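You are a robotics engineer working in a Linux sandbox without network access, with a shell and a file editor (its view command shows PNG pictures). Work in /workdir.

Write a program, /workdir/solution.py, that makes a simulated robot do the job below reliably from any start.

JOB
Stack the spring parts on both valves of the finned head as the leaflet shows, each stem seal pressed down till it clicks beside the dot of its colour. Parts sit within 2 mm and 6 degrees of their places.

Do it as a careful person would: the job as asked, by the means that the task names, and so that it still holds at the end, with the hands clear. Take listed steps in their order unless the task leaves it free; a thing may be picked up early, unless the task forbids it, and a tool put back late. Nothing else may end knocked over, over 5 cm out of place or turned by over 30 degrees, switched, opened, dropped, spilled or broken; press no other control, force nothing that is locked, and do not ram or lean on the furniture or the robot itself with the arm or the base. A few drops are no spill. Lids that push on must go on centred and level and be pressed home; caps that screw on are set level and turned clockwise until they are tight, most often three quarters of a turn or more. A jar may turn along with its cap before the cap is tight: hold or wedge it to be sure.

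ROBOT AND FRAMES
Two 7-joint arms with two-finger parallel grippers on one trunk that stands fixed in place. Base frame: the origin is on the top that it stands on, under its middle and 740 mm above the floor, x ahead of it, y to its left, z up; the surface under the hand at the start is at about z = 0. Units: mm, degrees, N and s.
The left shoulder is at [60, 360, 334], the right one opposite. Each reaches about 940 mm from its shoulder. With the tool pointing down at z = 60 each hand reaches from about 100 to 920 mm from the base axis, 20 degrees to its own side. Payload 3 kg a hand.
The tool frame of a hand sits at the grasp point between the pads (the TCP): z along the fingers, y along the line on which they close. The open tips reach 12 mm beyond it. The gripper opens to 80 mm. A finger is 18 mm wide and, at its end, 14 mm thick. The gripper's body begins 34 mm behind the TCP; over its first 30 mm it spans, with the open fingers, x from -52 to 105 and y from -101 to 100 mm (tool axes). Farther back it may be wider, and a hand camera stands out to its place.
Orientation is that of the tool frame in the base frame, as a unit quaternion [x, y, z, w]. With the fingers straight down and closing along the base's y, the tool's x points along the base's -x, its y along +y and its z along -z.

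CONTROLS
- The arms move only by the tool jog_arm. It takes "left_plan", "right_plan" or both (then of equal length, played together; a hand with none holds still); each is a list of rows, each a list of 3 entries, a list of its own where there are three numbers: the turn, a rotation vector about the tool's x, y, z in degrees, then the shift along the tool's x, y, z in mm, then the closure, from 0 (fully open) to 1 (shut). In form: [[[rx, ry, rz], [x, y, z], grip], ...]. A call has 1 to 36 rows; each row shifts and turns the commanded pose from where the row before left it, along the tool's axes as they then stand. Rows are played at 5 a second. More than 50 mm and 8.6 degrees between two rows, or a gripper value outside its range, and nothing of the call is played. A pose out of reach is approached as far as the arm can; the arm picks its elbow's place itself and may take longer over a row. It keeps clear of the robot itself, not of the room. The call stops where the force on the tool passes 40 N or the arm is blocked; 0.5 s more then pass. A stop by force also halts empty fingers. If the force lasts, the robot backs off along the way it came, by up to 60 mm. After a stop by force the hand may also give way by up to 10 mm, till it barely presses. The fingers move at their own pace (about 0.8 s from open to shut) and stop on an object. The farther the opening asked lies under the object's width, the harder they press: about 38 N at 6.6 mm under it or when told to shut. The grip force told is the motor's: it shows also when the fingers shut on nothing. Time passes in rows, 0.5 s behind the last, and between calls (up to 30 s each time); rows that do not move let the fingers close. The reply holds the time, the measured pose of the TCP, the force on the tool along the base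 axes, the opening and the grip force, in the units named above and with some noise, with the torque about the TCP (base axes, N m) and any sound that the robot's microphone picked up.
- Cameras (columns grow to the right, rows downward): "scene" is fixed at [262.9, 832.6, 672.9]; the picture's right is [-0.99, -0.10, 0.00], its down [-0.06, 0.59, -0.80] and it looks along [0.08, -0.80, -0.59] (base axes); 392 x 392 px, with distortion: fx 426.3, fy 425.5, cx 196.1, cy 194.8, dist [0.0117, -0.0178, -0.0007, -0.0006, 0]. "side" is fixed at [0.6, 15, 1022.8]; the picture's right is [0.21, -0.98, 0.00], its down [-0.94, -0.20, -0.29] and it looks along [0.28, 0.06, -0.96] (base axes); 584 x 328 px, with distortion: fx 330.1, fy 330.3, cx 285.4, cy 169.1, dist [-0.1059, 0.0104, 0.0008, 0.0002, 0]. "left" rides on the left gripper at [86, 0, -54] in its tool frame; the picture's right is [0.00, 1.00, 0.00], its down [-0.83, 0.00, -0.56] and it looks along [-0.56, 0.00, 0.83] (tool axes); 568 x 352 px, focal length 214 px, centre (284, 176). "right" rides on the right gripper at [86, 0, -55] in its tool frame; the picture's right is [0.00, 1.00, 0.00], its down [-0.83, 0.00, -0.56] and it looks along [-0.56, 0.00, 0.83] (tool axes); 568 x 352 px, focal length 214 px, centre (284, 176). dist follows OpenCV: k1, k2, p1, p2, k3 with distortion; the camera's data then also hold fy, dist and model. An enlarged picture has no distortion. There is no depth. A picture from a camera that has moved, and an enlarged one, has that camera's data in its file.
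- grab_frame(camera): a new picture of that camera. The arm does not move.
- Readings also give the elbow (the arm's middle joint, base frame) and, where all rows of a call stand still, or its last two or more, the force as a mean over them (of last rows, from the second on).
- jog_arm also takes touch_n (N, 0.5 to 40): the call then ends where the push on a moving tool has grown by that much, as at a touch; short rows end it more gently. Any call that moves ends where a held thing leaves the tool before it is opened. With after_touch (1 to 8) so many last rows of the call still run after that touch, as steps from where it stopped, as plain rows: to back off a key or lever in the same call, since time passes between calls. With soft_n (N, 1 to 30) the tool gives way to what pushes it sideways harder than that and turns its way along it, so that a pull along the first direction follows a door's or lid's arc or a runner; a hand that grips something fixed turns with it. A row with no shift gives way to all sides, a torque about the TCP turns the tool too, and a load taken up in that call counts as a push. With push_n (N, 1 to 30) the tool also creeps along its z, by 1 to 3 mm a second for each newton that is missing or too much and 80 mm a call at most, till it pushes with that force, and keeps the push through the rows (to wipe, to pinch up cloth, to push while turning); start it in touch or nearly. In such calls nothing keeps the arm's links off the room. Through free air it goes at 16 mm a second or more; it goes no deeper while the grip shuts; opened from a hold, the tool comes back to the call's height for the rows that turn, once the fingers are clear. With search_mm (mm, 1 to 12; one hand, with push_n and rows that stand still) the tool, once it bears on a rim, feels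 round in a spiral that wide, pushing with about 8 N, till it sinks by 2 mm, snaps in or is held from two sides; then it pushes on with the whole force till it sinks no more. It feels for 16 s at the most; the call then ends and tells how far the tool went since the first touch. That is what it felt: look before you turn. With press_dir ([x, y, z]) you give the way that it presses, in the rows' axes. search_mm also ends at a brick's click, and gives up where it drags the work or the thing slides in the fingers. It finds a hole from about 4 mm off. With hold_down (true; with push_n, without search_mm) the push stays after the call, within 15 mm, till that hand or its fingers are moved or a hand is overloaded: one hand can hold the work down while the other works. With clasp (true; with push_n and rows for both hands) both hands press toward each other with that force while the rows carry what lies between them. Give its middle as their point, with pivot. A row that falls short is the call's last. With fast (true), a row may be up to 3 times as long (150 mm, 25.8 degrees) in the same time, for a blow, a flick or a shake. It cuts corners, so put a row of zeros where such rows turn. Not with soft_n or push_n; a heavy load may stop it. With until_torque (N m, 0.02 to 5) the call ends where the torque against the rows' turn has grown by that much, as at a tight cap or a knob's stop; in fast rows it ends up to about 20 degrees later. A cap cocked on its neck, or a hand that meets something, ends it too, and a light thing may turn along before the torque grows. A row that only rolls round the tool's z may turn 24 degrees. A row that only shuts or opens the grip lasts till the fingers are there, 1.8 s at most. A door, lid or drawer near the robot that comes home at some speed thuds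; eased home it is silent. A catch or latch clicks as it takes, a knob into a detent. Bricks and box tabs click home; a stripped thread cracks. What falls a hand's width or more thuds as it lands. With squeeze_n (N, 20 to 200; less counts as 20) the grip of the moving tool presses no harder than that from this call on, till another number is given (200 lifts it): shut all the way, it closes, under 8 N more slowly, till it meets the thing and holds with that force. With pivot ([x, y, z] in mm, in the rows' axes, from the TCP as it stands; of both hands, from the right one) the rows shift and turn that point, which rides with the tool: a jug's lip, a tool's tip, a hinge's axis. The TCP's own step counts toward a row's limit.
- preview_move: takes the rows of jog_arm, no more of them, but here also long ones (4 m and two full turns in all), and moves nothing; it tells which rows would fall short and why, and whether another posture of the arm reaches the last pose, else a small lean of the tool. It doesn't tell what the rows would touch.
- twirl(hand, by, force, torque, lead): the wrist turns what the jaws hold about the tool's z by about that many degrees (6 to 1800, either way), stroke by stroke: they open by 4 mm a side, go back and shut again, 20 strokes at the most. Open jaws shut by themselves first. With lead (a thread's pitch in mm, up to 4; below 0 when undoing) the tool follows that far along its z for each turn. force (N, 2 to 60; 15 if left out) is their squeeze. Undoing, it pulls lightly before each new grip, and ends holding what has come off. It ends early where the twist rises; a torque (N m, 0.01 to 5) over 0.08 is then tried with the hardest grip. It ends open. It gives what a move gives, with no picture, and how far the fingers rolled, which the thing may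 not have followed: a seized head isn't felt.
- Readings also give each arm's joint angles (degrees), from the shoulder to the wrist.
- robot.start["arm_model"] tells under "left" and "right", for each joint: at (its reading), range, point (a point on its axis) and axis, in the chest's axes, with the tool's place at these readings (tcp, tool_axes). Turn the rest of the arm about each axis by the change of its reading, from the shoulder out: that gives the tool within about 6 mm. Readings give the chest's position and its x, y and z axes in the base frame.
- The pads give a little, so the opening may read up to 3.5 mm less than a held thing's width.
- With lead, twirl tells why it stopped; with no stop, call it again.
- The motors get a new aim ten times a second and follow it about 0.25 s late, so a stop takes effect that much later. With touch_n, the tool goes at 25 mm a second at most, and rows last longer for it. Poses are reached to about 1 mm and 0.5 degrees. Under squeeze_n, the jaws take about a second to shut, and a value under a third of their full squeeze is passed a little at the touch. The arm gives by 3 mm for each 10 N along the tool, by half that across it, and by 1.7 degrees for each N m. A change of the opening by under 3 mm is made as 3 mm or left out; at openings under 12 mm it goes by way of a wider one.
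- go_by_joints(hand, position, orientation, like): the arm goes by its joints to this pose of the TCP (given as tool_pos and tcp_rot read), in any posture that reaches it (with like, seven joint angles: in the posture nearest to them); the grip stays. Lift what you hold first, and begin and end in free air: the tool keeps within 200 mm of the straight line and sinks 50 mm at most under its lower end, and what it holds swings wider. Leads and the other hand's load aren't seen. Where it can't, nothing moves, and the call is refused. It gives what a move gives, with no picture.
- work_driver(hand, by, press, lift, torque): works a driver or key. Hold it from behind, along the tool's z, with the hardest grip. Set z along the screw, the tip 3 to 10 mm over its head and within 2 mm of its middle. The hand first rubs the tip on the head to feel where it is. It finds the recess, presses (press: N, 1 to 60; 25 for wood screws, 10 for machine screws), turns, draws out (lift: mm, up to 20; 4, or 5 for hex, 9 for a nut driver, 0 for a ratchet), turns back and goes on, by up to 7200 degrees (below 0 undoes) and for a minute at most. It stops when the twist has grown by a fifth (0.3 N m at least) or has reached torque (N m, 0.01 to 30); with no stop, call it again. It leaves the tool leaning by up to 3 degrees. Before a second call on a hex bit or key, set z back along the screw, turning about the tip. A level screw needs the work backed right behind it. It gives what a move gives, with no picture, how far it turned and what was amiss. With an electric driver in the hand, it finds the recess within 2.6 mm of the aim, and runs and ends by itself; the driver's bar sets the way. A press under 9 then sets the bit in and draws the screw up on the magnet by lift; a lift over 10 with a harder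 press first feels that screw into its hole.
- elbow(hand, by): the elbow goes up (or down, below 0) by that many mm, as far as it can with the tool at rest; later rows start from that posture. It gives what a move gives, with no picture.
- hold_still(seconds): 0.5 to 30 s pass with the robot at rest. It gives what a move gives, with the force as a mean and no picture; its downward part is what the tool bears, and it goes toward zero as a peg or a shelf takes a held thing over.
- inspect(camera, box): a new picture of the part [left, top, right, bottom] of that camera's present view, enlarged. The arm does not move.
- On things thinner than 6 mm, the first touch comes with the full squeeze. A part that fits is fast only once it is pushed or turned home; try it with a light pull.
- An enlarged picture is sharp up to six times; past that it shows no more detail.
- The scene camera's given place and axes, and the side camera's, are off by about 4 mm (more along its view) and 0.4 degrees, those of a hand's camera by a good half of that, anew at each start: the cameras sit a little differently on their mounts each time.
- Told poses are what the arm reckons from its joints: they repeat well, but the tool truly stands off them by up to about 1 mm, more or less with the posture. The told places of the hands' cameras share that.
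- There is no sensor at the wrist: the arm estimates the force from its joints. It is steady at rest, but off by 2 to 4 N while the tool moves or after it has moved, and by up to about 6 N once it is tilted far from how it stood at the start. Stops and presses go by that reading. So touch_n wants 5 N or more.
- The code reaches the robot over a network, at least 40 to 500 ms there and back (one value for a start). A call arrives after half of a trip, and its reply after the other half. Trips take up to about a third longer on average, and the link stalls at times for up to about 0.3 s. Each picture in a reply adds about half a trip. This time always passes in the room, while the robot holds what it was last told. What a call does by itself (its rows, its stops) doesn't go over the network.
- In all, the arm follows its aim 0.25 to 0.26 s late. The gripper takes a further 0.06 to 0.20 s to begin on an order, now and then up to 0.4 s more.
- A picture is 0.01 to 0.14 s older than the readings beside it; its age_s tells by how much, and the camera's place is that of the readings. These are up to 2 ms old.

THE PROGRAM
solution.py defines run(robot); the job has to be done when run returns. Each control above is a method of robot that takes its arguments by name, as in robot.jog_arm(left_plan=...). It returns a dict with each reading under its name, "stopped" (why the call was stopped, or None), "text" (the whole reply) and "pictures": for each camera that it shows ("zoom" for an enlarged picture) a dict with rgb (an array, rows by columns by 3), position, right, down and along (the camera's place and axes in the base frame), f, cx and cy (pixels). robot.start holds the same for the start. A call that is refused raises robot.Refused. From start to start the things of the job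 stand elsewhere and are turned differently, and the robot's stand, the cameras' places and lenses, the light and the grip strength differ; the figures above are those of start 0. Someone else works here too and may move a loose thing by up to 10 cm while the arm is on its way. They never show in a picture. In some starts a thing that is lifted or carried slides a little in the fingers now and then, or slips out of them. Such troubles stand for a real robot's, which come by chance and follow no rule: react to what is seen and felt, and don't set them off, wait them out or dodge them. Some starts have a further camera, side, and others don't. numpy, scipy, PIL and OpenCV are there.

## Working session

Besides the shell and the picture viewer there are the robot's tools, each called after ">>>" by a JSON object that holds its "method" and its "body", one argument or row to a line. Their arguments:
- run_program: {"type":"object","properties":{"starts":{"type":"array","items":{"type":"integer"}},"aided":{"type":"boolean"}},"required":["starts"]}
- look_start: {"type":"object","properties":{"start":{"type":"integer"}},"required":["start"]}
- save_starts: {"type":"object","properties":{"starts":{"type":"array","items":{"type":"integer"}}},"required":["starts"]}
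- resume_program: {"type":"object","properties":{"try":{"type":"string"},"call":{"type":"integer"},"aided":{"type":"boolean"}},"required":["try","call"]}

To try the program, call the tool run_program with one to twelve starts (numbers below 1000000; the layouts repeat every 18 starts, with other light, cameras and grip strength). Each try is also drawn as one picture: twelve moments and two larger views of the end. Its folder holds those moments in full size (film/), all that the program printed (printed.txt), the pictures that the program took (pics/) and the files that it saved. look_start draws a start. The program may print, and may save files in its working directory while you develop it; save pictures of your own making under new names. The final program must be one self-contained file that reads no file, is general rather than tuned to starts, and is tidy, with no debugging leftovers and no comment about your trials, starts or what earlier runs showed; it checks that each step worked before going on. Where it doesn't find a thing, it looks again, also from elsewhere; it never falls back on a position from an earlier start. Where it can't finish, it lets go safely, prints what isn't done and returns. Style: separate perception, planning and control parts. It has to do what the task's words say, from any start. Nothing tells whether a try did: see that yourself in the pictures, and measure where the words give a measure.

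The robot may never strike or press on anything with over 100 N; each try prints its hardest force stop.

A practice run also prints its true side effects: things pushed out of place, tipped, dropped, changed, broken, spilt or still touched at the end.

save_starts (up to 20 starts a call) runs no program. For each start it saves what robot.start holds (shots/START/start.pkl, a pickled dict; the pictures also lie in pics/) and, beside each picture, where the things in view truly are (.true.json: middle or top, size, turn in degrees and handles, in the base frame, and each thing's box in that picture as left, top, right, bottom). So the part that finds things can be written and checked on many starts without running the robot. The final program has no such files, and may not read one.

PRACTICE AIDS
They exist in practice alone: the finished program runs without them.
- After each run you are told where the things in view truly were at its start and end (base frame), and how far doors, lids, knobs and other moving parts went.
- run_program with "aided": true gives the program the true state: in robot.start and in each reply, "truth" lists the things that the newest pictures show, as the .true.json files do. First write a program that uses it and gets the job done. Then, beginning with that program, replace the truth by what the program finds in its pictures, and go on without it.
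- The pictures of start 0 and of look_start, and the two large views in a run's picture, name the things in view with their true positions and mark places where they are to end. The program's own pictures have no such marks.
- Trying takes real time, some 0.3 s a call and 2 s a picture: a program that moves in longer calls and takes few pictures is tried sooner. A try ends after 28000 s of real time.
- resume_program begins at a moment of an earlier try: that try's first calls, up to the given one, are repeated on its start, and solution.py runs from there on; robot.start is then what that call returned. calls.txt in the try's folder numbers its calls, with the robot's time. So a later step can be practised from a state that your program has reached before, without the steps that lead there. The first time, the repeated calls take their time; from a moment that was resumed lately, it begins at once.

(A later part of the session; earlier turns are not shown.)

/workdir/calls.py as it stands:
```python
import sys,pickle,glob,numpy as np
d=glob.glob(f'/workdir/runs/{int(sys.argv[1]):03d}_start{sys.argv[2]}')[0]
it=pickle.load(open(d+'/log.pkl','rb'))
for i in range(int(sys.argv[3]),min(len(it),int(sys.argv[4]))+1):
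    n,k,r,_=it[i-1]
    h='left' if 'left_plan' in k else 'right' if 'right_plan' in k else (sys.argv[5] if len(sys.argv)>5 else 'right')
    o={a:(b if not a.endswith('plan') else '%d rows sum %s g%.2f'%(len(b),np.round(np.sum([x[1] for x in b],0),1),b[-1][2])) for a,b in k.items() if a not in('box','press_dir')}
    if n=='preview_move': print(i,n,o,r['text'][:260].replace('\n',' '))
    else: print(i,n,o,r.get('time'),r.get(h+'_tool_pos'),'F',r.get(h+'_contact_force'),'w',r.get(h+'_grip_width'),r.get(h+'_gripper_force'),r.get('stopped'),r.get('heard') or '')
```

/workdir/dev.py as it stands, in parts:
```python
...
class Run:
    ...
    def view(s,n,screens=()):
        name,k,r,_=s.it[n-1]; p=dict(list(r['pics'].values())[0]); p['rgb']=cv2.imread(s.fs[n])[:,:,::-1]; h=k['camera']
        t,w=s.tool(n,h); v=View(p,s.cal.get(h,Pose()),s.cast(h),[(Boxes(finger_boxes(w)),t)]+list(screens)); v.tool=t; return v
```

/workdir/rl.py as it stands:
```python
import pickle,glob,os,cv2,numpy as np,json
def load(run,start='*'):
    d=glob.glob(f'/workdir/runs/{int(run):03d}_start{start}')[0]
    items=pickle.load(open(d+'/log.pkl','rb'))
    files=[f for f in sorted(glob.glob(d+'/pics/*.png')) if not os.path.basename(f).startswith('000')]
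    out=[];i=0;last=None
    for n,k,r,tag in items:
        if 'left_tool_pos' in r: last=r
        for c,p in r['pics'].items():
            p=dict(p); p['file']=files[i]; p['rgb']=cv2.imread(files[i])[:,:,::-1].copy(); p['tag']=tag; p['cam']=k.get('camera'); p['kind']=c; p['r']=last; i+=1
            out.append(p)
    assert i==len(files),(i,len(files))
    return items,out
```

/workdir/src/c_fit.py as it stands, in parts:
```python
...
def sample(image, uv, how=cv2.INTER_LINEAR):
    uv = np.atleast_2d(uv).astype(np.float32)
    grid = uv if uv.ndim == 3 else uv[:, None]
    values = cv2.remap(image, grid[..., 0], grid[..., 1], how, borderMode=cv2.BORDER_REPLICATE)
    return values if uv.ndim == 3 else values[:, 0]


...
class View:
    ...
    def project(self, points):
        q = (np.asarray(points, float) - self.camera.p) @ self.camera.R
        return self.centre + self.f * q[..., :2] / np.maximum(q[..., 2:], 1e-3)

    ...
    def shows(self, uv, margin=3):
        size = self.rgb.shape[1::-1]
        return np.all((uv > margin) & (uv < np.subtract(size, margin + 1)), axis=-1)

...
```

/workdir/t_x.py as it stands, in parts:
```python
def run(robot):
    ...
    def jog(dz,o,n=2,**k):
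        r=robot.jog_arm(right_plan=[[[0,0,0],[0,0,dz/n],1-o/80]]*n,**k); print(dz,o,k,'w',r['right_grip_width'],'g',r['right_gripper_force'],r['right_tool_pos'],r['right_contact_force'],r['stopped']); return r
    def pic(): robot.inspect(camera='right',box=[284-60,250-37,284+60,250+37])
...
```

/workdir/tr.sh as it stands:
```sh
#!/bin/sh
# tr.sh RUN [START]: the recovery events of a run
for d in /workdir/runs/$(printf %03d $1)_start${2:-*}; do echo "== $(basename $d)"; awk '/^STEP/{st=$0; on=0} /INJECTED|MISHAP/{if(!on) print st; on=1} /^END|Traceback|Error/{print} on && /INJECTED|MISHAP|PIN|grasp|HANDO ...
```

>>> {"method": "run_program", "body": {
  "starts": [4,6,7,9]
}}

```text
start 4: the program ran to its end; ended at 841 s after 673 calls; force stops 2, the hardest at 54 N; side effects: none; picture: runs/027_start4/film.png
truly, at the start (base frame, mm): finned head middle [261.0, -9.0, 54.0], turned -10.0 degrees; spring seat middle [272.0, 155.0, 16.0], turned -90.0 degrees; inner spring middle [284.0, -232.0, 23.0], turned -79.0 degrees; outer spring middle [297.0, -301.0, 25.0], turned -79.0 degrees; spring retainer middle [272.0, 265.0, 16.0], turned -90.0 degrees; spring seat middle [328.0, 155.0, 16.0], turned -90.0 degrees; inner spring middle [339.0, -221.0, 23.0], turned -79.0 degrees; outer spring middle [352.0, -290.0, 25.0], turned -79.0 degrees; spring retainer middle [328.0, 265.0, 16.0], turned -90.0 degrees; green stem seal middle [272.0, 210.0, 11.0], turned -90.0 degrees; red stem seal middle [328.0, 210.0, 11.0], turned -90.0 degrees; spring leaflet middle [574.0, 79.0, 133.0], turned -87.0 degrees; seal tray middle [300.0, 210.0, 9.0], turned -90.0 degrees
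truly, at the end (base frame, mm): finned head middle [261.0, -9.0, 54.0], turned -10.0 degrees; spring seat middle [290.0, -15.0, 61.0], turned -105.0 degrees; inner spring middle [284.0, -232.0, 23.0], turned -79.0 degrees; outer spring middle [297.0, -301.0, 25.0], turned -79.0 degrees; spring retainer middle [272.0, 265.0, 16.0], turned -90.0 degrees; spring seat middle [233.0, -4.0, 61.0], turned -135.0 degrees; inner spring middle [339.0, -221.0, 23.0], turned -79.0 degrees; outer spring middle [352.0, -290.0, 25.0], turned -79.0 degrees; spring retainer middle [328.0, 265.0, 16.0], turned -90.0 degrees; green stem seal middle [272.0, 210.0, 11.0], turned -90.0 degrees; red stem seal middle [471.0, 53.0, 7.0], turned -90.0 degrees; spring leaflet middle [574.0, 79.0, 133.0], turned -87.0 degrees; seal tray middle [300.0, 210.0, 9.0], turned -90.0 degrees; spring tray middle [318.0, -261.0, 8.0], turned -79.0 degrees
truly, parts that move: blue mailer left front ear turns from 90 (shut) to 0 (open) degrees: -0 at the start, -0 to -0 on the way, -0 at the end; blue mailer left outer wall turns from 90 (shut) to 0 (open) degrees: -0 at the start, -0 to -0 on the way, -0 at the end; blue mailer front wall turns from 90 (shut) to 0 (open) degrees: 0 at the start, 0 to 0 on the way, 0 at the end
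Looking again: the red stem seal slipped out of the fingers
Looking again: the red stem seal can't be found
Looking again: the right hand was stopped on its way
Looking again: the red stem seal can't be found
Looking again: the red stem seal can't be found
Looking again: the right hand was stopped on its way
Looking again: the red stem seal can't be found
Looking again: the red stem seal can't be found
Giving up: the red stem seal can't be brought home. Not done: red stem seal by the red dot, green stem seal by the green dot

start 6: the program ran to its end; ended at 517 s after 331 calls; force stops 0; side effects: none; picture: runs/027_start6/film.png
truly, at the start (base frame, mm): finned head middle [309.0, -42.0, 54.0], turned 90.0 degrees; spring seat middle [222.0, 105.0, 16.0], turned -90.0 degrees; inner spring middle [229.0, -308.0, 23.0], turned -55.0 degrees; outer spring middle [270.0, -365.0, 25.0], turned -55.0 degrees; spring retainer middle [222.0, 215.0, 16.0], turned -90.0 degrees; spring seat middle [278.0, 105.0, 16.0], turned -90.0 degrees; inner spring middle [275.0, -275.0, 23.0], turned -55.0 degrees; outer spring middle [316.0, -333.0, 25.0], turned -55.0 degrees; spring retainer middle [278.0, 215.0, 16.0], turned -90.0 degrees; green stem seal middle [222.0, 160.0, 11.0], turned -90.0 degrees; red stem seal middle [278.0, 160.0, 11.0], turned -90.0 degrees; spring leaflet middle [536.0, -36.0, 133.0], turned -100.0 degrees; spring tray middle [272.0, -320.0, 8.0], turned -55.0 degrees; seal tray middle [250.0, 160.0, 9.0], turned -90.0 degrees
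truly, at the end (base frame, mm): finned head middle [306.0, -42.0, 54.0], turned 91.0 degrees; spring seat middle [307.0, -71.0, 61.0], turned -149.0 degrees; inner spring middle [229.0, -308.0, 23.0], turned -55.0 degrees; outer spring middle [270.0, -365.0, 25.0], turned -55.0 degrees; spring retainer middle [222.0, 215.0, 16.0], turned -90.0 degrees; spring seat middle [306.0, -13.0, 61.0], turned -119.0 degrees; inner spring middle [275.0, -275.0, 23.0], turned -55.0 degrees; outer spring middle [316.0, -333.0, 25.0], turned -55.0 degrees; spring retainer middle [278.0, 215.0, 16.0], turned -90.0 degrees; green stem seal middle [222.0, 160.0, 11.0], turned -90.0 degrees; red stem seal middle [227.0, 28.0, 7.0], turned 10.0 degrees; spring leaflet middle [536.0, -36.0, 133.0], turned -100.0 degrees; seal tray middle [250.0, 160.0, 9.0], turned -90.0 degrees
Looking again: the red stem seal slipped out of the fingers
Looking again: the red stem seal didn't click
Looking again: the red stem seal slipped out of the fingers
Looking again: no hand can get at the red stem seal
Looking again: no hand can get at the red stem seal
Looking again: no hand can get at the red stem seal
Looking again: no hand can get at the red stem seal
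Looking again: no hand can get at the red stem seal
Giving up: the red stem seal can't be brought home. Not done: red stem seal by the red dot, green stem seal by the green dot

start 7: the program ran to its end; ended at 1110 s after 851 calls; force stops 0; side effects: none; picture: runs/027_start7/film.png
truly, at the start (base frame, mm): finned head middle [282.0, -105.0, 54.0], turned 3.0 degrees; spring seat middle [272.0, 55.0, 16.0], turned -90.0 degrees; inner spring middle [260.0, -275.0, 23.0], turned -94.0 degrees; outer spring middle [255.0, -344.0, 25.0], turned -94.0 degrees; spring retainer middle [272.0, 165.0, 16.0], turned -90.0 degrees; spring seat middle [328.0, 55.0, 16.0], turned -90.0 degrees; inner spring middle [316.0, -279.0, 23.0], turned -94.0 degrees; outer spring middle [311.0, -348.0, 25.0], turned -94.0 degrees; spring retainer middle [328.0, 165.0, 16.0], turned -90.0 degrees; green stem seal middle [272.0, 110.0, 11.0], turned -90.0 degrees; red stem seal middle [328.0, 110.0, 11.0], turned -90.0 degrees; spring leaflet middle [521.0, -174.0, 133.0], turned -83.0 degrees; spring tray middle [285.0, -311.0, 8.0], turned -94.0 degrees; seal tray middle [300.0, 110.0, 9.0], turned -90.0 degrees
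truly, at the end (base frame, mm): finned head middle [282.0, -105.0, 54.0], turned 3.0 degrees; spring seat middle [253.0, -106.0, 61.0], turned -26.0 degrees; inner spring middle [260.0, -275.0, 23.0], turned -94.0 degrees; outer spring middle [255.0, -344.0, 25.0], turned -94.0 degrees; spring retainer middle [271.0, 165.0, 16.0], turned -90.0 degrees; spring seat middle [311.0, -103.0, 61.0], turned -150.0 degrees; inner spring middle [316.0, -279.0, 23.0], turned -94.0 degrees; outer spring middle [311.0, -348.0, 25.0], turned -94.0 degrees; spring retainer middle [327.0, 164.0, 16.0], turned -91.0 degrees; green stem seal middle [271.0, 110.0, 11.0], turned -90.0 degrees; red stem seal middle [289.0, 113.0, 12.0], turned -89.0 degrees; seal tray middle [299.0, 109.0, 9.0], turned -90.0 degrees; spring leaflet middle [521.0, -174.0, 133.0], turned -83.0 degrees
Looking again: the spring seat slipped out of the fingers
Looking again: the spring seat isn't where it was
Looking again: the red stem seal slipped out of the fingers
Looking again: the red stem seal can't be found
Looking again: the red stem seal can't be found
Looking again: the red stem seal can't be found
Looking again: the red stem seal can't be found
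Looking again: the red stem seal can't be found
Looking again: the red stem seal can't be found
Looking again: the red stem seal can't be found
Giving up: the red stem seal can't be brought home. Not done: red stem seal by the red dot, green stem seal by the green dot

start 9: the program ran to its end; ended at 587 s after 474 calls; force stops 0; side effects: none; picture: runs/027_start9/film.png
truly, at the start (base frame, mm): finned head middle [171.0, -98.0, 54.0], turned -166.0 degrees; spring seat middle [222.0, 55.0, 16.0], turned -90.0 degrees; inner spring middle [225.0, -312.0, 23.0], turned -101.0 degrees; outer spring middle [212.0, -381.0, 25.0], turned -101.0 degrees; spring retainer middle [222.0, 165.0, 16.0], turned -90.0 degrees; spring seat middle [278.0, 55.0, 16.0], turned -90.0 degrees; inner spring middle [280.0, -323.0, 23.0], turned -101.0 degrees; outer spring middle [267.0, -392.0, 25.0], turned -101.0 degrees; spring retainer middle [278.0, 165.0, 16.0], turned -90.0 degrees; green stem seal middle [222.0, 110.0, 11.0], turned -90.0 degrees; red stem seal middle [278.0, 110.0, 11.0], turned -90.0 degrees; spring leaflet middle [541.0, -98.0, 133.0], turned -86.0 degrees; spring tray middle [246.0, -352.0, 8.0], turned -101.0 degrees
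truly, at the end (base frame, mm): finned head middle [171.0, -98.0, 54.0], turned -165.0 degrees; spring seat middle [143.0, -105.0, 61.0], turned -150.0 degrees; inner spring middle [225.0, -312.0, 23.0], turned -101.0 degrees; outer spring middle [212.0, -381.0, 25.0], turned -101.0 degrees; spring retainer middle [222.0, 164.0, 16.0], turned -90.0 degrees; spring seat middle [199.0, -91.0, 61.0], turned -75.0 degrees; inner spring middle [280.0, -323.0, 23.0], turned -101.0 degrees; outer spring middle [267.0, -392.0, 25.0], turned -101.0 degrees; spring retainer middle [278.0, 164.0, 16.0], turned -90.0 degrees; green stem seal middle [199.0, -91.0, 71.0], turned -130.0 degrees; red stem seal middle [143.0, -105.0, 71.0], turned -145.0 degrees; seal tray middle [250.0, 109.0, 9.0], turned -90.0 degrees; spring leaflet middle [541.0, -98.0, 133.0], turned -86.0 degrees
Looking again: there is no way to the valve for the spring seat
Looking again: the red stem seal slipped out of the fingers
Looking again: the red stem seal slipped out of the fingers
Looking again: the green stem seal slipped out of the fingers
Looking again: the green stem seal slipped out of the fingers
```

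```bash
cd /workdir; for s in 6 9; do ./tr.sh 27 $s | cut -c1-140 | head -48; done
```

```text
== 027_start6
STEP red seal red #122 t [159.2]
 INJECTED DROP #135 1 11 [278.3 160.9 111.61]
!! MISHAP #136 the red seal slipped out of the fingers
 #154 PIN red seal OK s 0.57 t 1.04 [277.37 162.02 15.53] lean 29.0 px 5.6
 grasp #158 right [276.07 166.48 24.7 ] yaw 132 tilt 27 open 12 inhand [ 0. 0. 10.28] slant 2 bite 4.0
 shut #162 13.0 3.3
 #179 right {'push_n': 25} [309.3, -13.0, 75.1] F [-4.0, -4.8, 26.1] w 14.4 40.7 
 #180 right {'push_n': 30} [309.4, -12.8, 75.1] F [-5.2, -6.3, 31.4] w 14.4 40.8 
 #181 right {'push_n': 30, 'search_mm': 2} [306.3, -12.1, 75.3] F [-4.1, 6.9, 5.5] w 14.4 40.7 
!! MISHAP #181 the red seal didn't click
 INJECTED DROP #193 2 25 [291.85 -2.24 332.98]
!! MISHAP #194 the red seal slipped out of the fingers
 #211 PIN red seal no s 0.00 t -inf [305.04 -17.67 52.25] lean 151.2 px 5.2
 #219 PIN red seal OK s 0.52 t 0.94 [226.3 28.63 6.99] lean 113.3 px 5.4
!! MISHAP #219 no hand can get at the red seal
 #238 PIN red seal no s 0.16 t -0.04 [299.93 -20.1 99.64] lean 84.2 px 6.7
 #246 PIN red seal OK s 0.52 t 0.99 [226.25 28.51 7.16] lean 112.7 px 5.4
!! MISHAP #246 no hand can get at the red seal
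 #265 PIN red seal no s 0.00 t -inf [307.54 -7.67 54.27] lean 148.6 px 5.1
 #273 PIN red seal OK s 0.54 t 0.86 [226.28 28.63 7.21] lean 112.9 px 5.5
!! MISHAP #273 no hand can get at the red seal
 #292 PIN red seal no s 0.18 t -0.41 [313.72 -11.87 58.13] lean 116.4 px 5.2
 #300 PIN red seal OK s 0.53 t 0.95 [226.03 28.58 6.74] lean 112.6 px 5.4
!! MISHAP #300 no hand can get at the red seal
 #319 PIN red seal no s 0.00 t -inf [306.88 -17.68 52.8 ] lean 148.2 px 5.2
 #327 PIN red seal OK s 0.49 t 0.97 [226.41 28.83 7.28] lean 115.0 px 5.5
!! MISHAP #327 no hand can get at the red seal
!! MISHAP #327 the red seal can't be brought home
END real 379 s cpu 79 s #331
== 027_start9
STEP seat red #3 t [4.0]
!! MISHAP #187 there is no way to the valve for the seat
STEP red seal red #234 t [215.8]
 INJECTED DROP #247 1 14 [278.2 109.8 112.14]
!! MISHAP #248 the red seal slipped out of the fingers
 #266 PIN red seal OK s 0.61 t 0.69 [277.97 109.57 10.91] lean 0.5 px 5.4
 grasp #270 right [277.97 109.57 18.91] yaw 0 tilt 0 open 12 inhand [0. 0. 8.] slant 0 bite 6.5
 shut #276 14.3 31.5
 INJECTED DROP #279 1 14 [277.6 109.4 112. ]
!! MISHAP #280 the red seal slipped out of the fingers
 #298 PIN red seal OK s 0.72 t 0.87 [278.17 110.61 14.98] lean 19.3 px 5.5
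 grasp #302 right [279.44 113.81 24.39] yaw 32 tilt 20 open 12 inhand [ 0. 0. 10.02] slant 1 bite 4.2
 shut #308 13.9 32.0
 #319 right {'push_n': 25} [144.5, -106.4, 80.5] F [-6.7, -1.6, 22.6] w 13.9 31.6 snap 
STEP green seal green #324 t [361.4]
 INJECTED DROP #338 2 12 [221.7 110.2 130.79]
!! MISHAP #339 the green seal slipped out of the fingers
 #357 PIN green seal OK s 0.73 t 1.39 [222.22 111.27 15.01] lean 24.5 px 5.5
 grasp #361 right [223.32 114.38 22.3 ] yaw 61 tilt 24 open 12 inhand [0. 0. 8.] slant 0 bite 6.5
 shut #367 14.3 32.0
 INJECTED DROP #375 0 1 [199.37 -91.67 133.4 ]
!! MISHAP #376 the green seal slipped out of the fingers
 #394 PIN green seal no s 0.20 t 0.01 [220.01 106.77 1.64] lean 26.0 px 5.2
 #402 PIN green seal no s 0.27 t 0.68 [201.43 -64.93 65.3 ] lean 12.8 px 5.5
 #424 PIN green seal no s 0.62 t -0.59 [ 143.84 -105.31 71.08] lean 0.9 px 5.3
 #432 PIN green seal OK s 0.73 t 1.52 [199.68 -91.12 103.91] lean 21.1 px 6.3
 grasp #448 left [202.31 -90.16 111.4 ] yaw -122 tilt 20 open 12 inhand [0. 0. 8.] slant 1 bite 6.5
 shut #454 14.3 32.2
 #465 left {'push_n': 25} [199.3, -90.8, 79.1] F [-0.7, 8.4, 25.7] w 14.3 31.8 snap 
END real 421 s cpu 56 s #474
```

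```bash
cd /workdir; grep -A45 INJECTED runs/027_start4/trace.txt | sed 's/  */ /g' | cut -c1-150 | head -50;  grep -B4 -A1 'stopped on' runs/027_start4/trace.txt | sed 's/  */ /g' | cut -c1-190; grep -A22 INJECTED runs/027_start7/trace.txt | sed 's/  */ /g' | cut -c1-150; grep -B12 -A3 'no way' runs/027_start9/trace.txt | sed 's/  */ /g' | cut -c1-150
```

```text
 INJECTED DROP #134 8 13 [304.81 75.33 131.67]
!! MISHAP #135 the red stem seal slipped out of the fingers
 survey right #139
 #144 head OK s 0.86 [261.29 -9.37 57.99] -10.67 px 2.7
 #145 tray s 0.71 [300.45 209.36 0. ] 89.8 d [ 0.02 -0.27 0. ]
 examine red stem seal [328.53 209.31 11. ] #145
 #153 PIN red stem seal no s 0.23 t -0.01 [325.02 210.77 6.37] lean 27.4 px 5.3
 examine red stem seal [468. 50. 11.] #153
 examine red stem seal [284.59 -40.17 64. ] #157
 #165 PIN red stem seal no s 0.16 t -0.01 [284.36 -38.68 51.54] lean 17.4 px 5.2
 examine red stem seal [289.79 -14.74 76.99] #165
 #173 PIN red stem seal no s 0.22 t -0.25 [286.43 -5.55 49.55] lean 140.9 px 4.7
 examine red stem seal [232.79 -4. 76.99] #173
 #181 PIN red stem seal no s 0.12 t -0.01 [229.47 -9.68 84.38] lean 85.7 px 5.8
 examine red stem seal [ 652. -212. 11.] #181
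 #186 tray s 0.74 [299.84 209.94 0. ] 89.7 d [-0.61 0.59 0. ]
 examine red stem seal [ 368. -350. 11.] #186
 #194 PIN red stem seal no s 0.30 t -0.06 [ 371.15 -353.18 41.68] lean 96.6 px 6.3
 #199 tray s 0.68 [301.06 209.09 0. ] 89.7 d [ 1.23 -0.86 -0. ]
 #204 tray s 0.71 [300.8 209.71 0. ] 89.7 d [-0.26 0.63 0. ]
 #209 tray s 0.63 [300.13 209.41 0. ] 89.7 d [-0.67 -0.3 0. ]
 examine red stem seal [ 62. 262. 11.] #209
!! MISHAP #216 the red stem seal can't be found
 previews 8 failed 7
 survey right #219
 #224 head OK s 0.87 [260.94 -9.58 58.01] -10.76 px 2.7
 #225 tray s 0.69 [300.06 209.39 0. ] 89.7 d [-0.07 -0.02 0. ]
 examine red stem seal [328.53 209.31 11. ] #225
 #233 PIN red stem seal no s 0.22 t -0.01 [326.93 213.1 3.46] lean 27.0 px 5.2
 examine red stem seal [468. 50. 11.] #233
 examine red stem seal [284.49 -40.12 64. ] #237
 #245 PIN red stem seal no s 0.26 t -0.36 [290.5 -20.3 58.55] lean 55.9 px 5.0
 examine red stem seal [ 654. -212. 11.] #245
 examine red stem seal [289.43 -15. 77.01] #245
 #253 PIN red stem seal no s 0.27 t -0.26 [286.64 -6.63 46.18] lean 150.4 px 4.7
 examine red stem seal [232.45 -4.17 77.01] #253
 #261 PIN red stem seal no s 0.10 t -0.06 [246.76 0.59 81.67] lean 96.4 px 5.5
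 #266 tray s 0.72 [299.9 209.95 0. ] 89.7 d [-0.16 0.56 0. ]
 examine red stem seal [ 368. -350. 11.] #266
 #274 PIN red stem seal no s 0.22 t -0.69 [ 388.46 -331.57 11.25] lean 115.9 px 5.2
 #279 tray s 0.67 [301.41 209.27 0. ] 89.7 d [ 1.51 -0.68 -0. ]
 examine red stem seal [297.02 -2.59 64. ] #279
 #287 PIN red stem seal no s 0.28 t -0.21 [280.44 -7.74 54.64] lean 69.4 px 5.4
 examine red stem seal [ 658. -396. 11.] #287
 #289 right {} [640.5, -377.5, 135.9] F [-0.4, -2.2, 1.2] w 27.4 0.1 the force on the tool passed its limit at 40 N (the readings
!! MISHAP #289 the right hand was stopped on its way
 examine red stem seal [297.02 -2.59 64. ] #279
 #287 PIN red stem seal no s 0.28 t -0.21 [280.44 -7.74 54.64] lean 69.4 px 5.4
 examine red stem seal [ 658. -396. 11.] #287
 #289 right {} [640.5, -377.5, 135.9] F [-0.4, -2.2, 1.2] w 27.4 0.1 the force on the tool passed its limit at 40 N (the readings
!! MISHAP #289 the right hand was stopped on its way
 survey right #293
--
 #494 tray s 0.72 [300.36 210.21 0. ] 89.7 d [-0.56 0.99 0. ]
 #499 tray s 0.64 [300.08 209.26 0. ] 89.8 d [-0.28 -0.94 0. ]
 examine red stem seal [ 656. -266. 11.] #499
 #501 right {} [617.9, -242.1, 149.5] F [1.7, -1.7, 1.9] w 27.4 0.0 the force on the tool passed its limit at 54 N (the readings
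!! MISHAP #501 the right hand was stopped on its way
 survey right #505
 INJECTED DROP #258 2 12 [328. 109.3 130.67]
!! MISHAP #259 the red stem seal slipped out of the fingers
 survey right #263
 #268 head OK s 0.90 [ 280.91 -105.15 58.03] 2.60 px 2.6
 #269 tray s 0.68 [298.61 108.29 0. ] -90.7 d [-0.66 -0.21 0. ]
 examine red stem seal [327.46 108.7 11. ] #269
 #277 PIN red stem seal no s 0.19 t -0.03 [326.93 110.7 3.51] lean 14.2 px 5.4
 examine red stem seal [288. 114. 11.] #277
 #285 PIN red stem seal no s 0.65 t -0.68 [272.15 109.58 11.83] lean 1.9 px 5.7
 examine red stem seal [ 309.33 -127.79 64. ] #285
 #293 PIN red stem seal no s 0.37 t -0.13 [ 314.12 -108.58 55.29] lean 135.3 px 5.1
 examine red stem seal [ 309.88 -103.84 77.03] #293
 #301 PIN red stem seal no s 0.27 t -0.41 [ 315.01 -105.29 58.96] lean 164.4 px 5.2
 examine red stem seal [ 251.94 -106.46 77.03] #301
 #309 PIN red stem seal no s 0.18 t -0.02 [ 255.71 -101.35 51.4 ] lean 151.3 px 4.9
 #314 tray s 0.65 [298.82 108.53 0. ] -90.7 d [0.21 0.24 0. ]
 #319 tray s 0.65 [298.96 108.32 0. ] -90.8 d [ 0.14 -0.21 -0. ]
 #324 tray s 0.67 [299.42 108.52 0. ] -90.8 d [0.46 0.2 0. ]
 #329 tray s 0.67 [298.86 108.32 0. ] -90.7 d [-0.56 -0.2 0. ]
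!! MISHAP #329 the red stem seal can't be found
 survey right #332
 #337 head OK s 0.89 [ 280.85 -105.15 58.01] 2.57 px 2.6
 #338 tray s 0.67 [298.5 108.33 0. ] -90.8 d [-0.36 0.01 0. ]
 #63 head OK s 0.92 [172.22 -98.52 54.54] -165.65 px 2.7
 calibration [-0.25 0.41 -3.15] [-0.16 0.19 0.05] 0.19
 survey right #66
 #71 head OK s 0.86 [171.8 -98.21 57.95] -165.56 px 2.3
 #72 fit spring seat OK s 0.81 t 0.28 [222.15 54.85 15.5 ] lean 0.2 px 3.2
 #73 fit spring seat OK s 0.85 t 0.29 [278.1 54.87 15.51] lean 0.2 px 3.1
 #74 fit red stem seal OK s 0.69 t 0.48 [278.04 109.8 11.01] lean 0.1 px 3.1
 #75 fit green stem seal OK s 0.71 t 0.49 [222.16 109.78 11.01] lean 0.2 px 3.2
 #76 tray s 0.75 [250.09 109.86 0. ] 90.1 d [0.01 0.03 0. ]
 grasp #80 right [222.15 54.85 23.5 ] yaw 45 tilt 0 open 12 inhand [0. 0. 8.] slant 0 bite 2.5
 #81 fit spring seat OK s 0.79 t 0.18 [221.95 55.16 15.63] lean 0.2 px 7.3
 shut #84 29.1 32.3
!! MISHAP #187 there is no way to the valve for the spring seat
 previews 102 failed 102
 survey right #191
 #196 head OK s 0.88 [171.45 -97.79 57.94] -165.54 px 2.3
```

```bash
cd /workdir; python - <<'E'
from dev import *
import collections
r=Run(27,9)
print(collections.Counter(__import__('re').sub(r'[\d.]+','N',it[2]['text'])[:330] for it in r.it[85:187]).most_common(5))
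for i in (85,86,87,88): print(r.it[i][2]['text'][:400])
print(r.it[84][2]['right_tool_pos'],r.it[84][2]['right_joint angles'])
E
sed -n '/no way/,/STEP/p' runs/027_start9/trace.txt | sed 's/  */ /g' | cut -c1-150 | tail -14; grep -E 'carry|previews' runs/019_start9/trace.txt | head -8; python calls.py 27 4 287 290; python calls.py 27 4 499 502; for f in runs/016_start2 runs/017_start5 runs/019_start16 runs/027_start7; do grep -B4 -m1 'slipped' $f/trace.txt | sed 's/  */ /g' | cut -c1-130; done
```

```text
[("right hand would fall short: row N, N, N (row N: the arm would meet the robot's body; short by N mm and N degrees; another posture of the arm reaches the last pose)", 51), ("right hand would fall short: row N (row N: the arm would meet the robot's body; short by N mm and N degrees; another posture of the arm reaches the last pose)", 30), ("right hand would fall short: row N, N (row N: the arm would meet the robot's body; short by N mm and N degrees; another posture of the arm reaches the last pose)", 11), ('right hand would fall short: row N, N (row N: joint N, N at its end (N is at the shoulder); short by N mm and N degrees; another posture of the arm reaches the last pose)', 10)]
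right hand would fall short: row 4, 5 (row 4: the arm would meet the robot's body; short by 57.0 mm and 19.0 degrees; another posture of the arm reaches the last pose)
right hand would fall short: row 5, 6, 7 (row 5: the arm would meet the robot's body; short by 6.0 mm and 2.0 degrees; another posture of the arm reaches the last pose)
right hand would fall short: row 9, 10 (row 9: joint 4, 7 at its end (1 is at the shoulder); short by 16.0 mm and 0.0 degrees; another posture of the arm reaches the last pose)
right hand would fall short: row 10, 11 (row 10: joint 4, 7 at its end (1 is at the shoulder); short by 16.0 mm and 0.0 degrees; another posture of the arm reaches the last pose)
[222.5, 54.0, 79.5] [161.0, -78.9, -99.3, 140.1, -89.8, 75.6, 75.0]
!! MISHAP #187 there is no way to the valve for the spring seat
 previews 102 failed 102
 survey right #191
 #196 head OK s 0.88 [171.45 -97.79 57.94] -165.54 px 2.3
 #197 tray s 0.73 [249.94 110.27 0. ] 90.0 d [-0.1 0.47 0. ]
 carry yaw -15 w 29.1 inhand [-0.24 0. 8.27]
 #201 head OK s 0.89 [171.67 -98.49 58.06] -165.67 px 2.8
 #202 held s 0.75 [0.04 0.19 7.72] tilt [ 2.31 -0.3 ] kept [0.04 0.19 7.72]
 #206 right {'touch_n': 14} [143.8, -105.8, 75.0] F [-1.0, 0.1, 2.5] w 29.1 32.4 
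 #210 head OK s 0.89 [171.67 -98.15 58.08] -165.66 px 2.8
 #211 fit spring seat OK s 0.88 t 0.20 [ 143.42 -105.38 60.7 ] lean 0.4 px 6.5
STEP spring seat green #211 t [182.0]
    previews 23 failed 22
 carry yaw 210 w 29.1 inhand [-0.35  0.    7.71]
 carry yaw -15 w 29.8 inhand [-0.06  0.    7.74]
 carry yaw -30 w 14.3 inhand [-0.57  0.    8.42]
    previews 2 failed 1
 carry yaw -30 w 14.3 inhand [-0.44  0.    7.62]
    previews 3 failed 2
 carry yaw -75 w 20.8 inhand [ 0.45  0.   10.16]
287 inspect {'camera': 'right'} None None F None w None None None 
288 preview_move {'right_plan': '8 rows sum [480.7 -27.3  19.5] g0.66'} every row is in reach
289 jog_arm {'right_plan': '12 rows sum [480.9 -11.6  19.5] g0.66'} 365.8 [640.5, -377.5, 135.9] F [-0.4, -2.2, 1.2] w 27.4 0.1 stopped in row 12 (right hand): the force on the tool passed its limit at 40 N (the readings are from after the stop); the commanded pose is now the measured one 
290 jog_arm {'right_plan': '2 rows sum [ -0.2   0.2 -55. ] g0.66'} 366.8 [640.2, -376.2, 191.2] F [-3.8, -2.9, -0.5] w 27.4 0.1 None 
499 inspect {'camera': 'right'} None None F None w None None None 
500 preview_move {'right_plan': '8 rows sum [-147.9 -425.9  127.9] g0.66'} every row is in reach
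501 jog_arm {'right_plan': '13 rows sum [-131.2 -430.2  130.3] g0.66'} 621.7 [617.9, -242.1, 149.5] F [1.7, -1.7, 1.9] w 27.4 0.0 stopped in row 13 (right hand): the force on the tool passed its limit at 54 N (the readings are from after the stop); the commanded pose is now the measured one 
502 jog_arm {'right_plan': '2 rows sum [  0.4   1.7 -55. ] g0.66'} 622.7 [617.8, -241.8, 205.7] F [1.6, -0.9, 0.8] w 27.4 0.1 None 
STEP spring seat green #61 t [68.9]
 grasp right [270.43 154.27 23.09] yaw -30 tilt 0
 #66 fit spring seat OK s 0.82 t 0.16 [272.65 155.01 15.5 ] d [ 2.22 0.73 -0. ] lean 0.2 px 7.3
 #72 right {} [273.5, 153.8, 128.7] F [2.0, -0.4, 1.1] w 0.0 stopped in row 4 (right hand): the held thing left the tool; the comm
!! MISHAP #72 the spring seat slipped out of the fingers
STEP outer spring green #243 t [404.2]
 grasp left [ 252.24 -259.35 37.67] yaw -165 tilt 0
 #248 fit outer spring OK s 0.76 t 0.42 [ 249.89 -258.77 24.91] d [-2.36 0.58 -0.09] lean 0.6 px 5.3
 #254 left {} [252.0, -250.2, 151.4] F [-1.0, -0.7, -1.0] w 0.0 stopped in row 4 (left hand): the held thing left the tool; the co
!! MISHAP #254 the outer spring slipped out of the fingers
 #164 head OK s 0.90 [334.76 -37.94 57.78] -169.57 px 2.8
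 grasp left [ 327.74 -212.48 32.21] yaw -105 tilt 0
 #169 fit inner spring OK s 0.68 t 0.44 [ 326.76 -214.92 22.5 ] d [-0.98 -2.44 -0. ] lean 1.2 px 6.2
 #173 left {} [327.0, -214.7, 78.1] F [-0.1, 0.2, -0.7] w 0.0 the held thing left the tool; the commanded pose is now the 
!! MISHAP #173 the inner spring slipped out of the fingers
 grasp #80 right [271.51 54.64 23.5 ] yaw 135 tilt 0 open 12 inhand [0. 0. 8.] slant 0 bite 2.5
 #81 fit spring seat OK s 0.82 t 0.27 [272.72 54.43 15.48] lean 0.0 px 7.6
 shut #84 28.9 38.6
 #87 right {} [291.2, -26.6, 129.3] F [0.1, -0.1, 0.0] w 0.0 29.4 thud the held thing left the tool; the commanded pose is now the
!! MISHAP #87 the spring seat slipped out of the fingers
```

View /workdir/shots/4/pics/000_side.png

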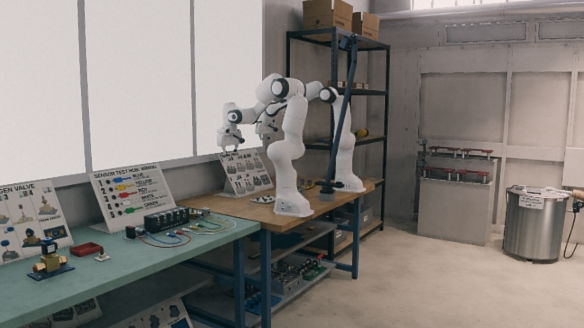

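```bash
cd /workdir; python - <<'E'
from dev import *
ims=[]
for run,s in ((19,0),(19,9),(19,12),(19,13),(19,16),(27,4),(27,6),(27,7)):
    r=Run(run,s); n=[i+1 for i,it in enumerate(r.it) if it[0]=='grab_frame'][0]; v=r.view(n)
    x,y=np.meshgrid(np.arange(0,800,3.),np.arange(-700,700,3.),indexing='ij')
    uv=v.project(np.dstack([x,y,x*0])); im=(sample(v.rgb,uv)*v.shows(uv)[...,None])[:,:,::-1].astype(np.uint8).copy()
    for xx in (500,600,700): cv2.line(im,(0,xx//3),(466,xx//3),(255,0,255),1)
    for yy in (-500,500): cv2.line(im,((yy+700)//3,0),((yy+700)//3,300),(255,0,255),1)
    ims.append(im)
cv2.imwrite('v/a.png',np.vstack([np.hstack(ims[:4]),np.hstack(ims[4:])]))
E
```

```text
(no output)
```

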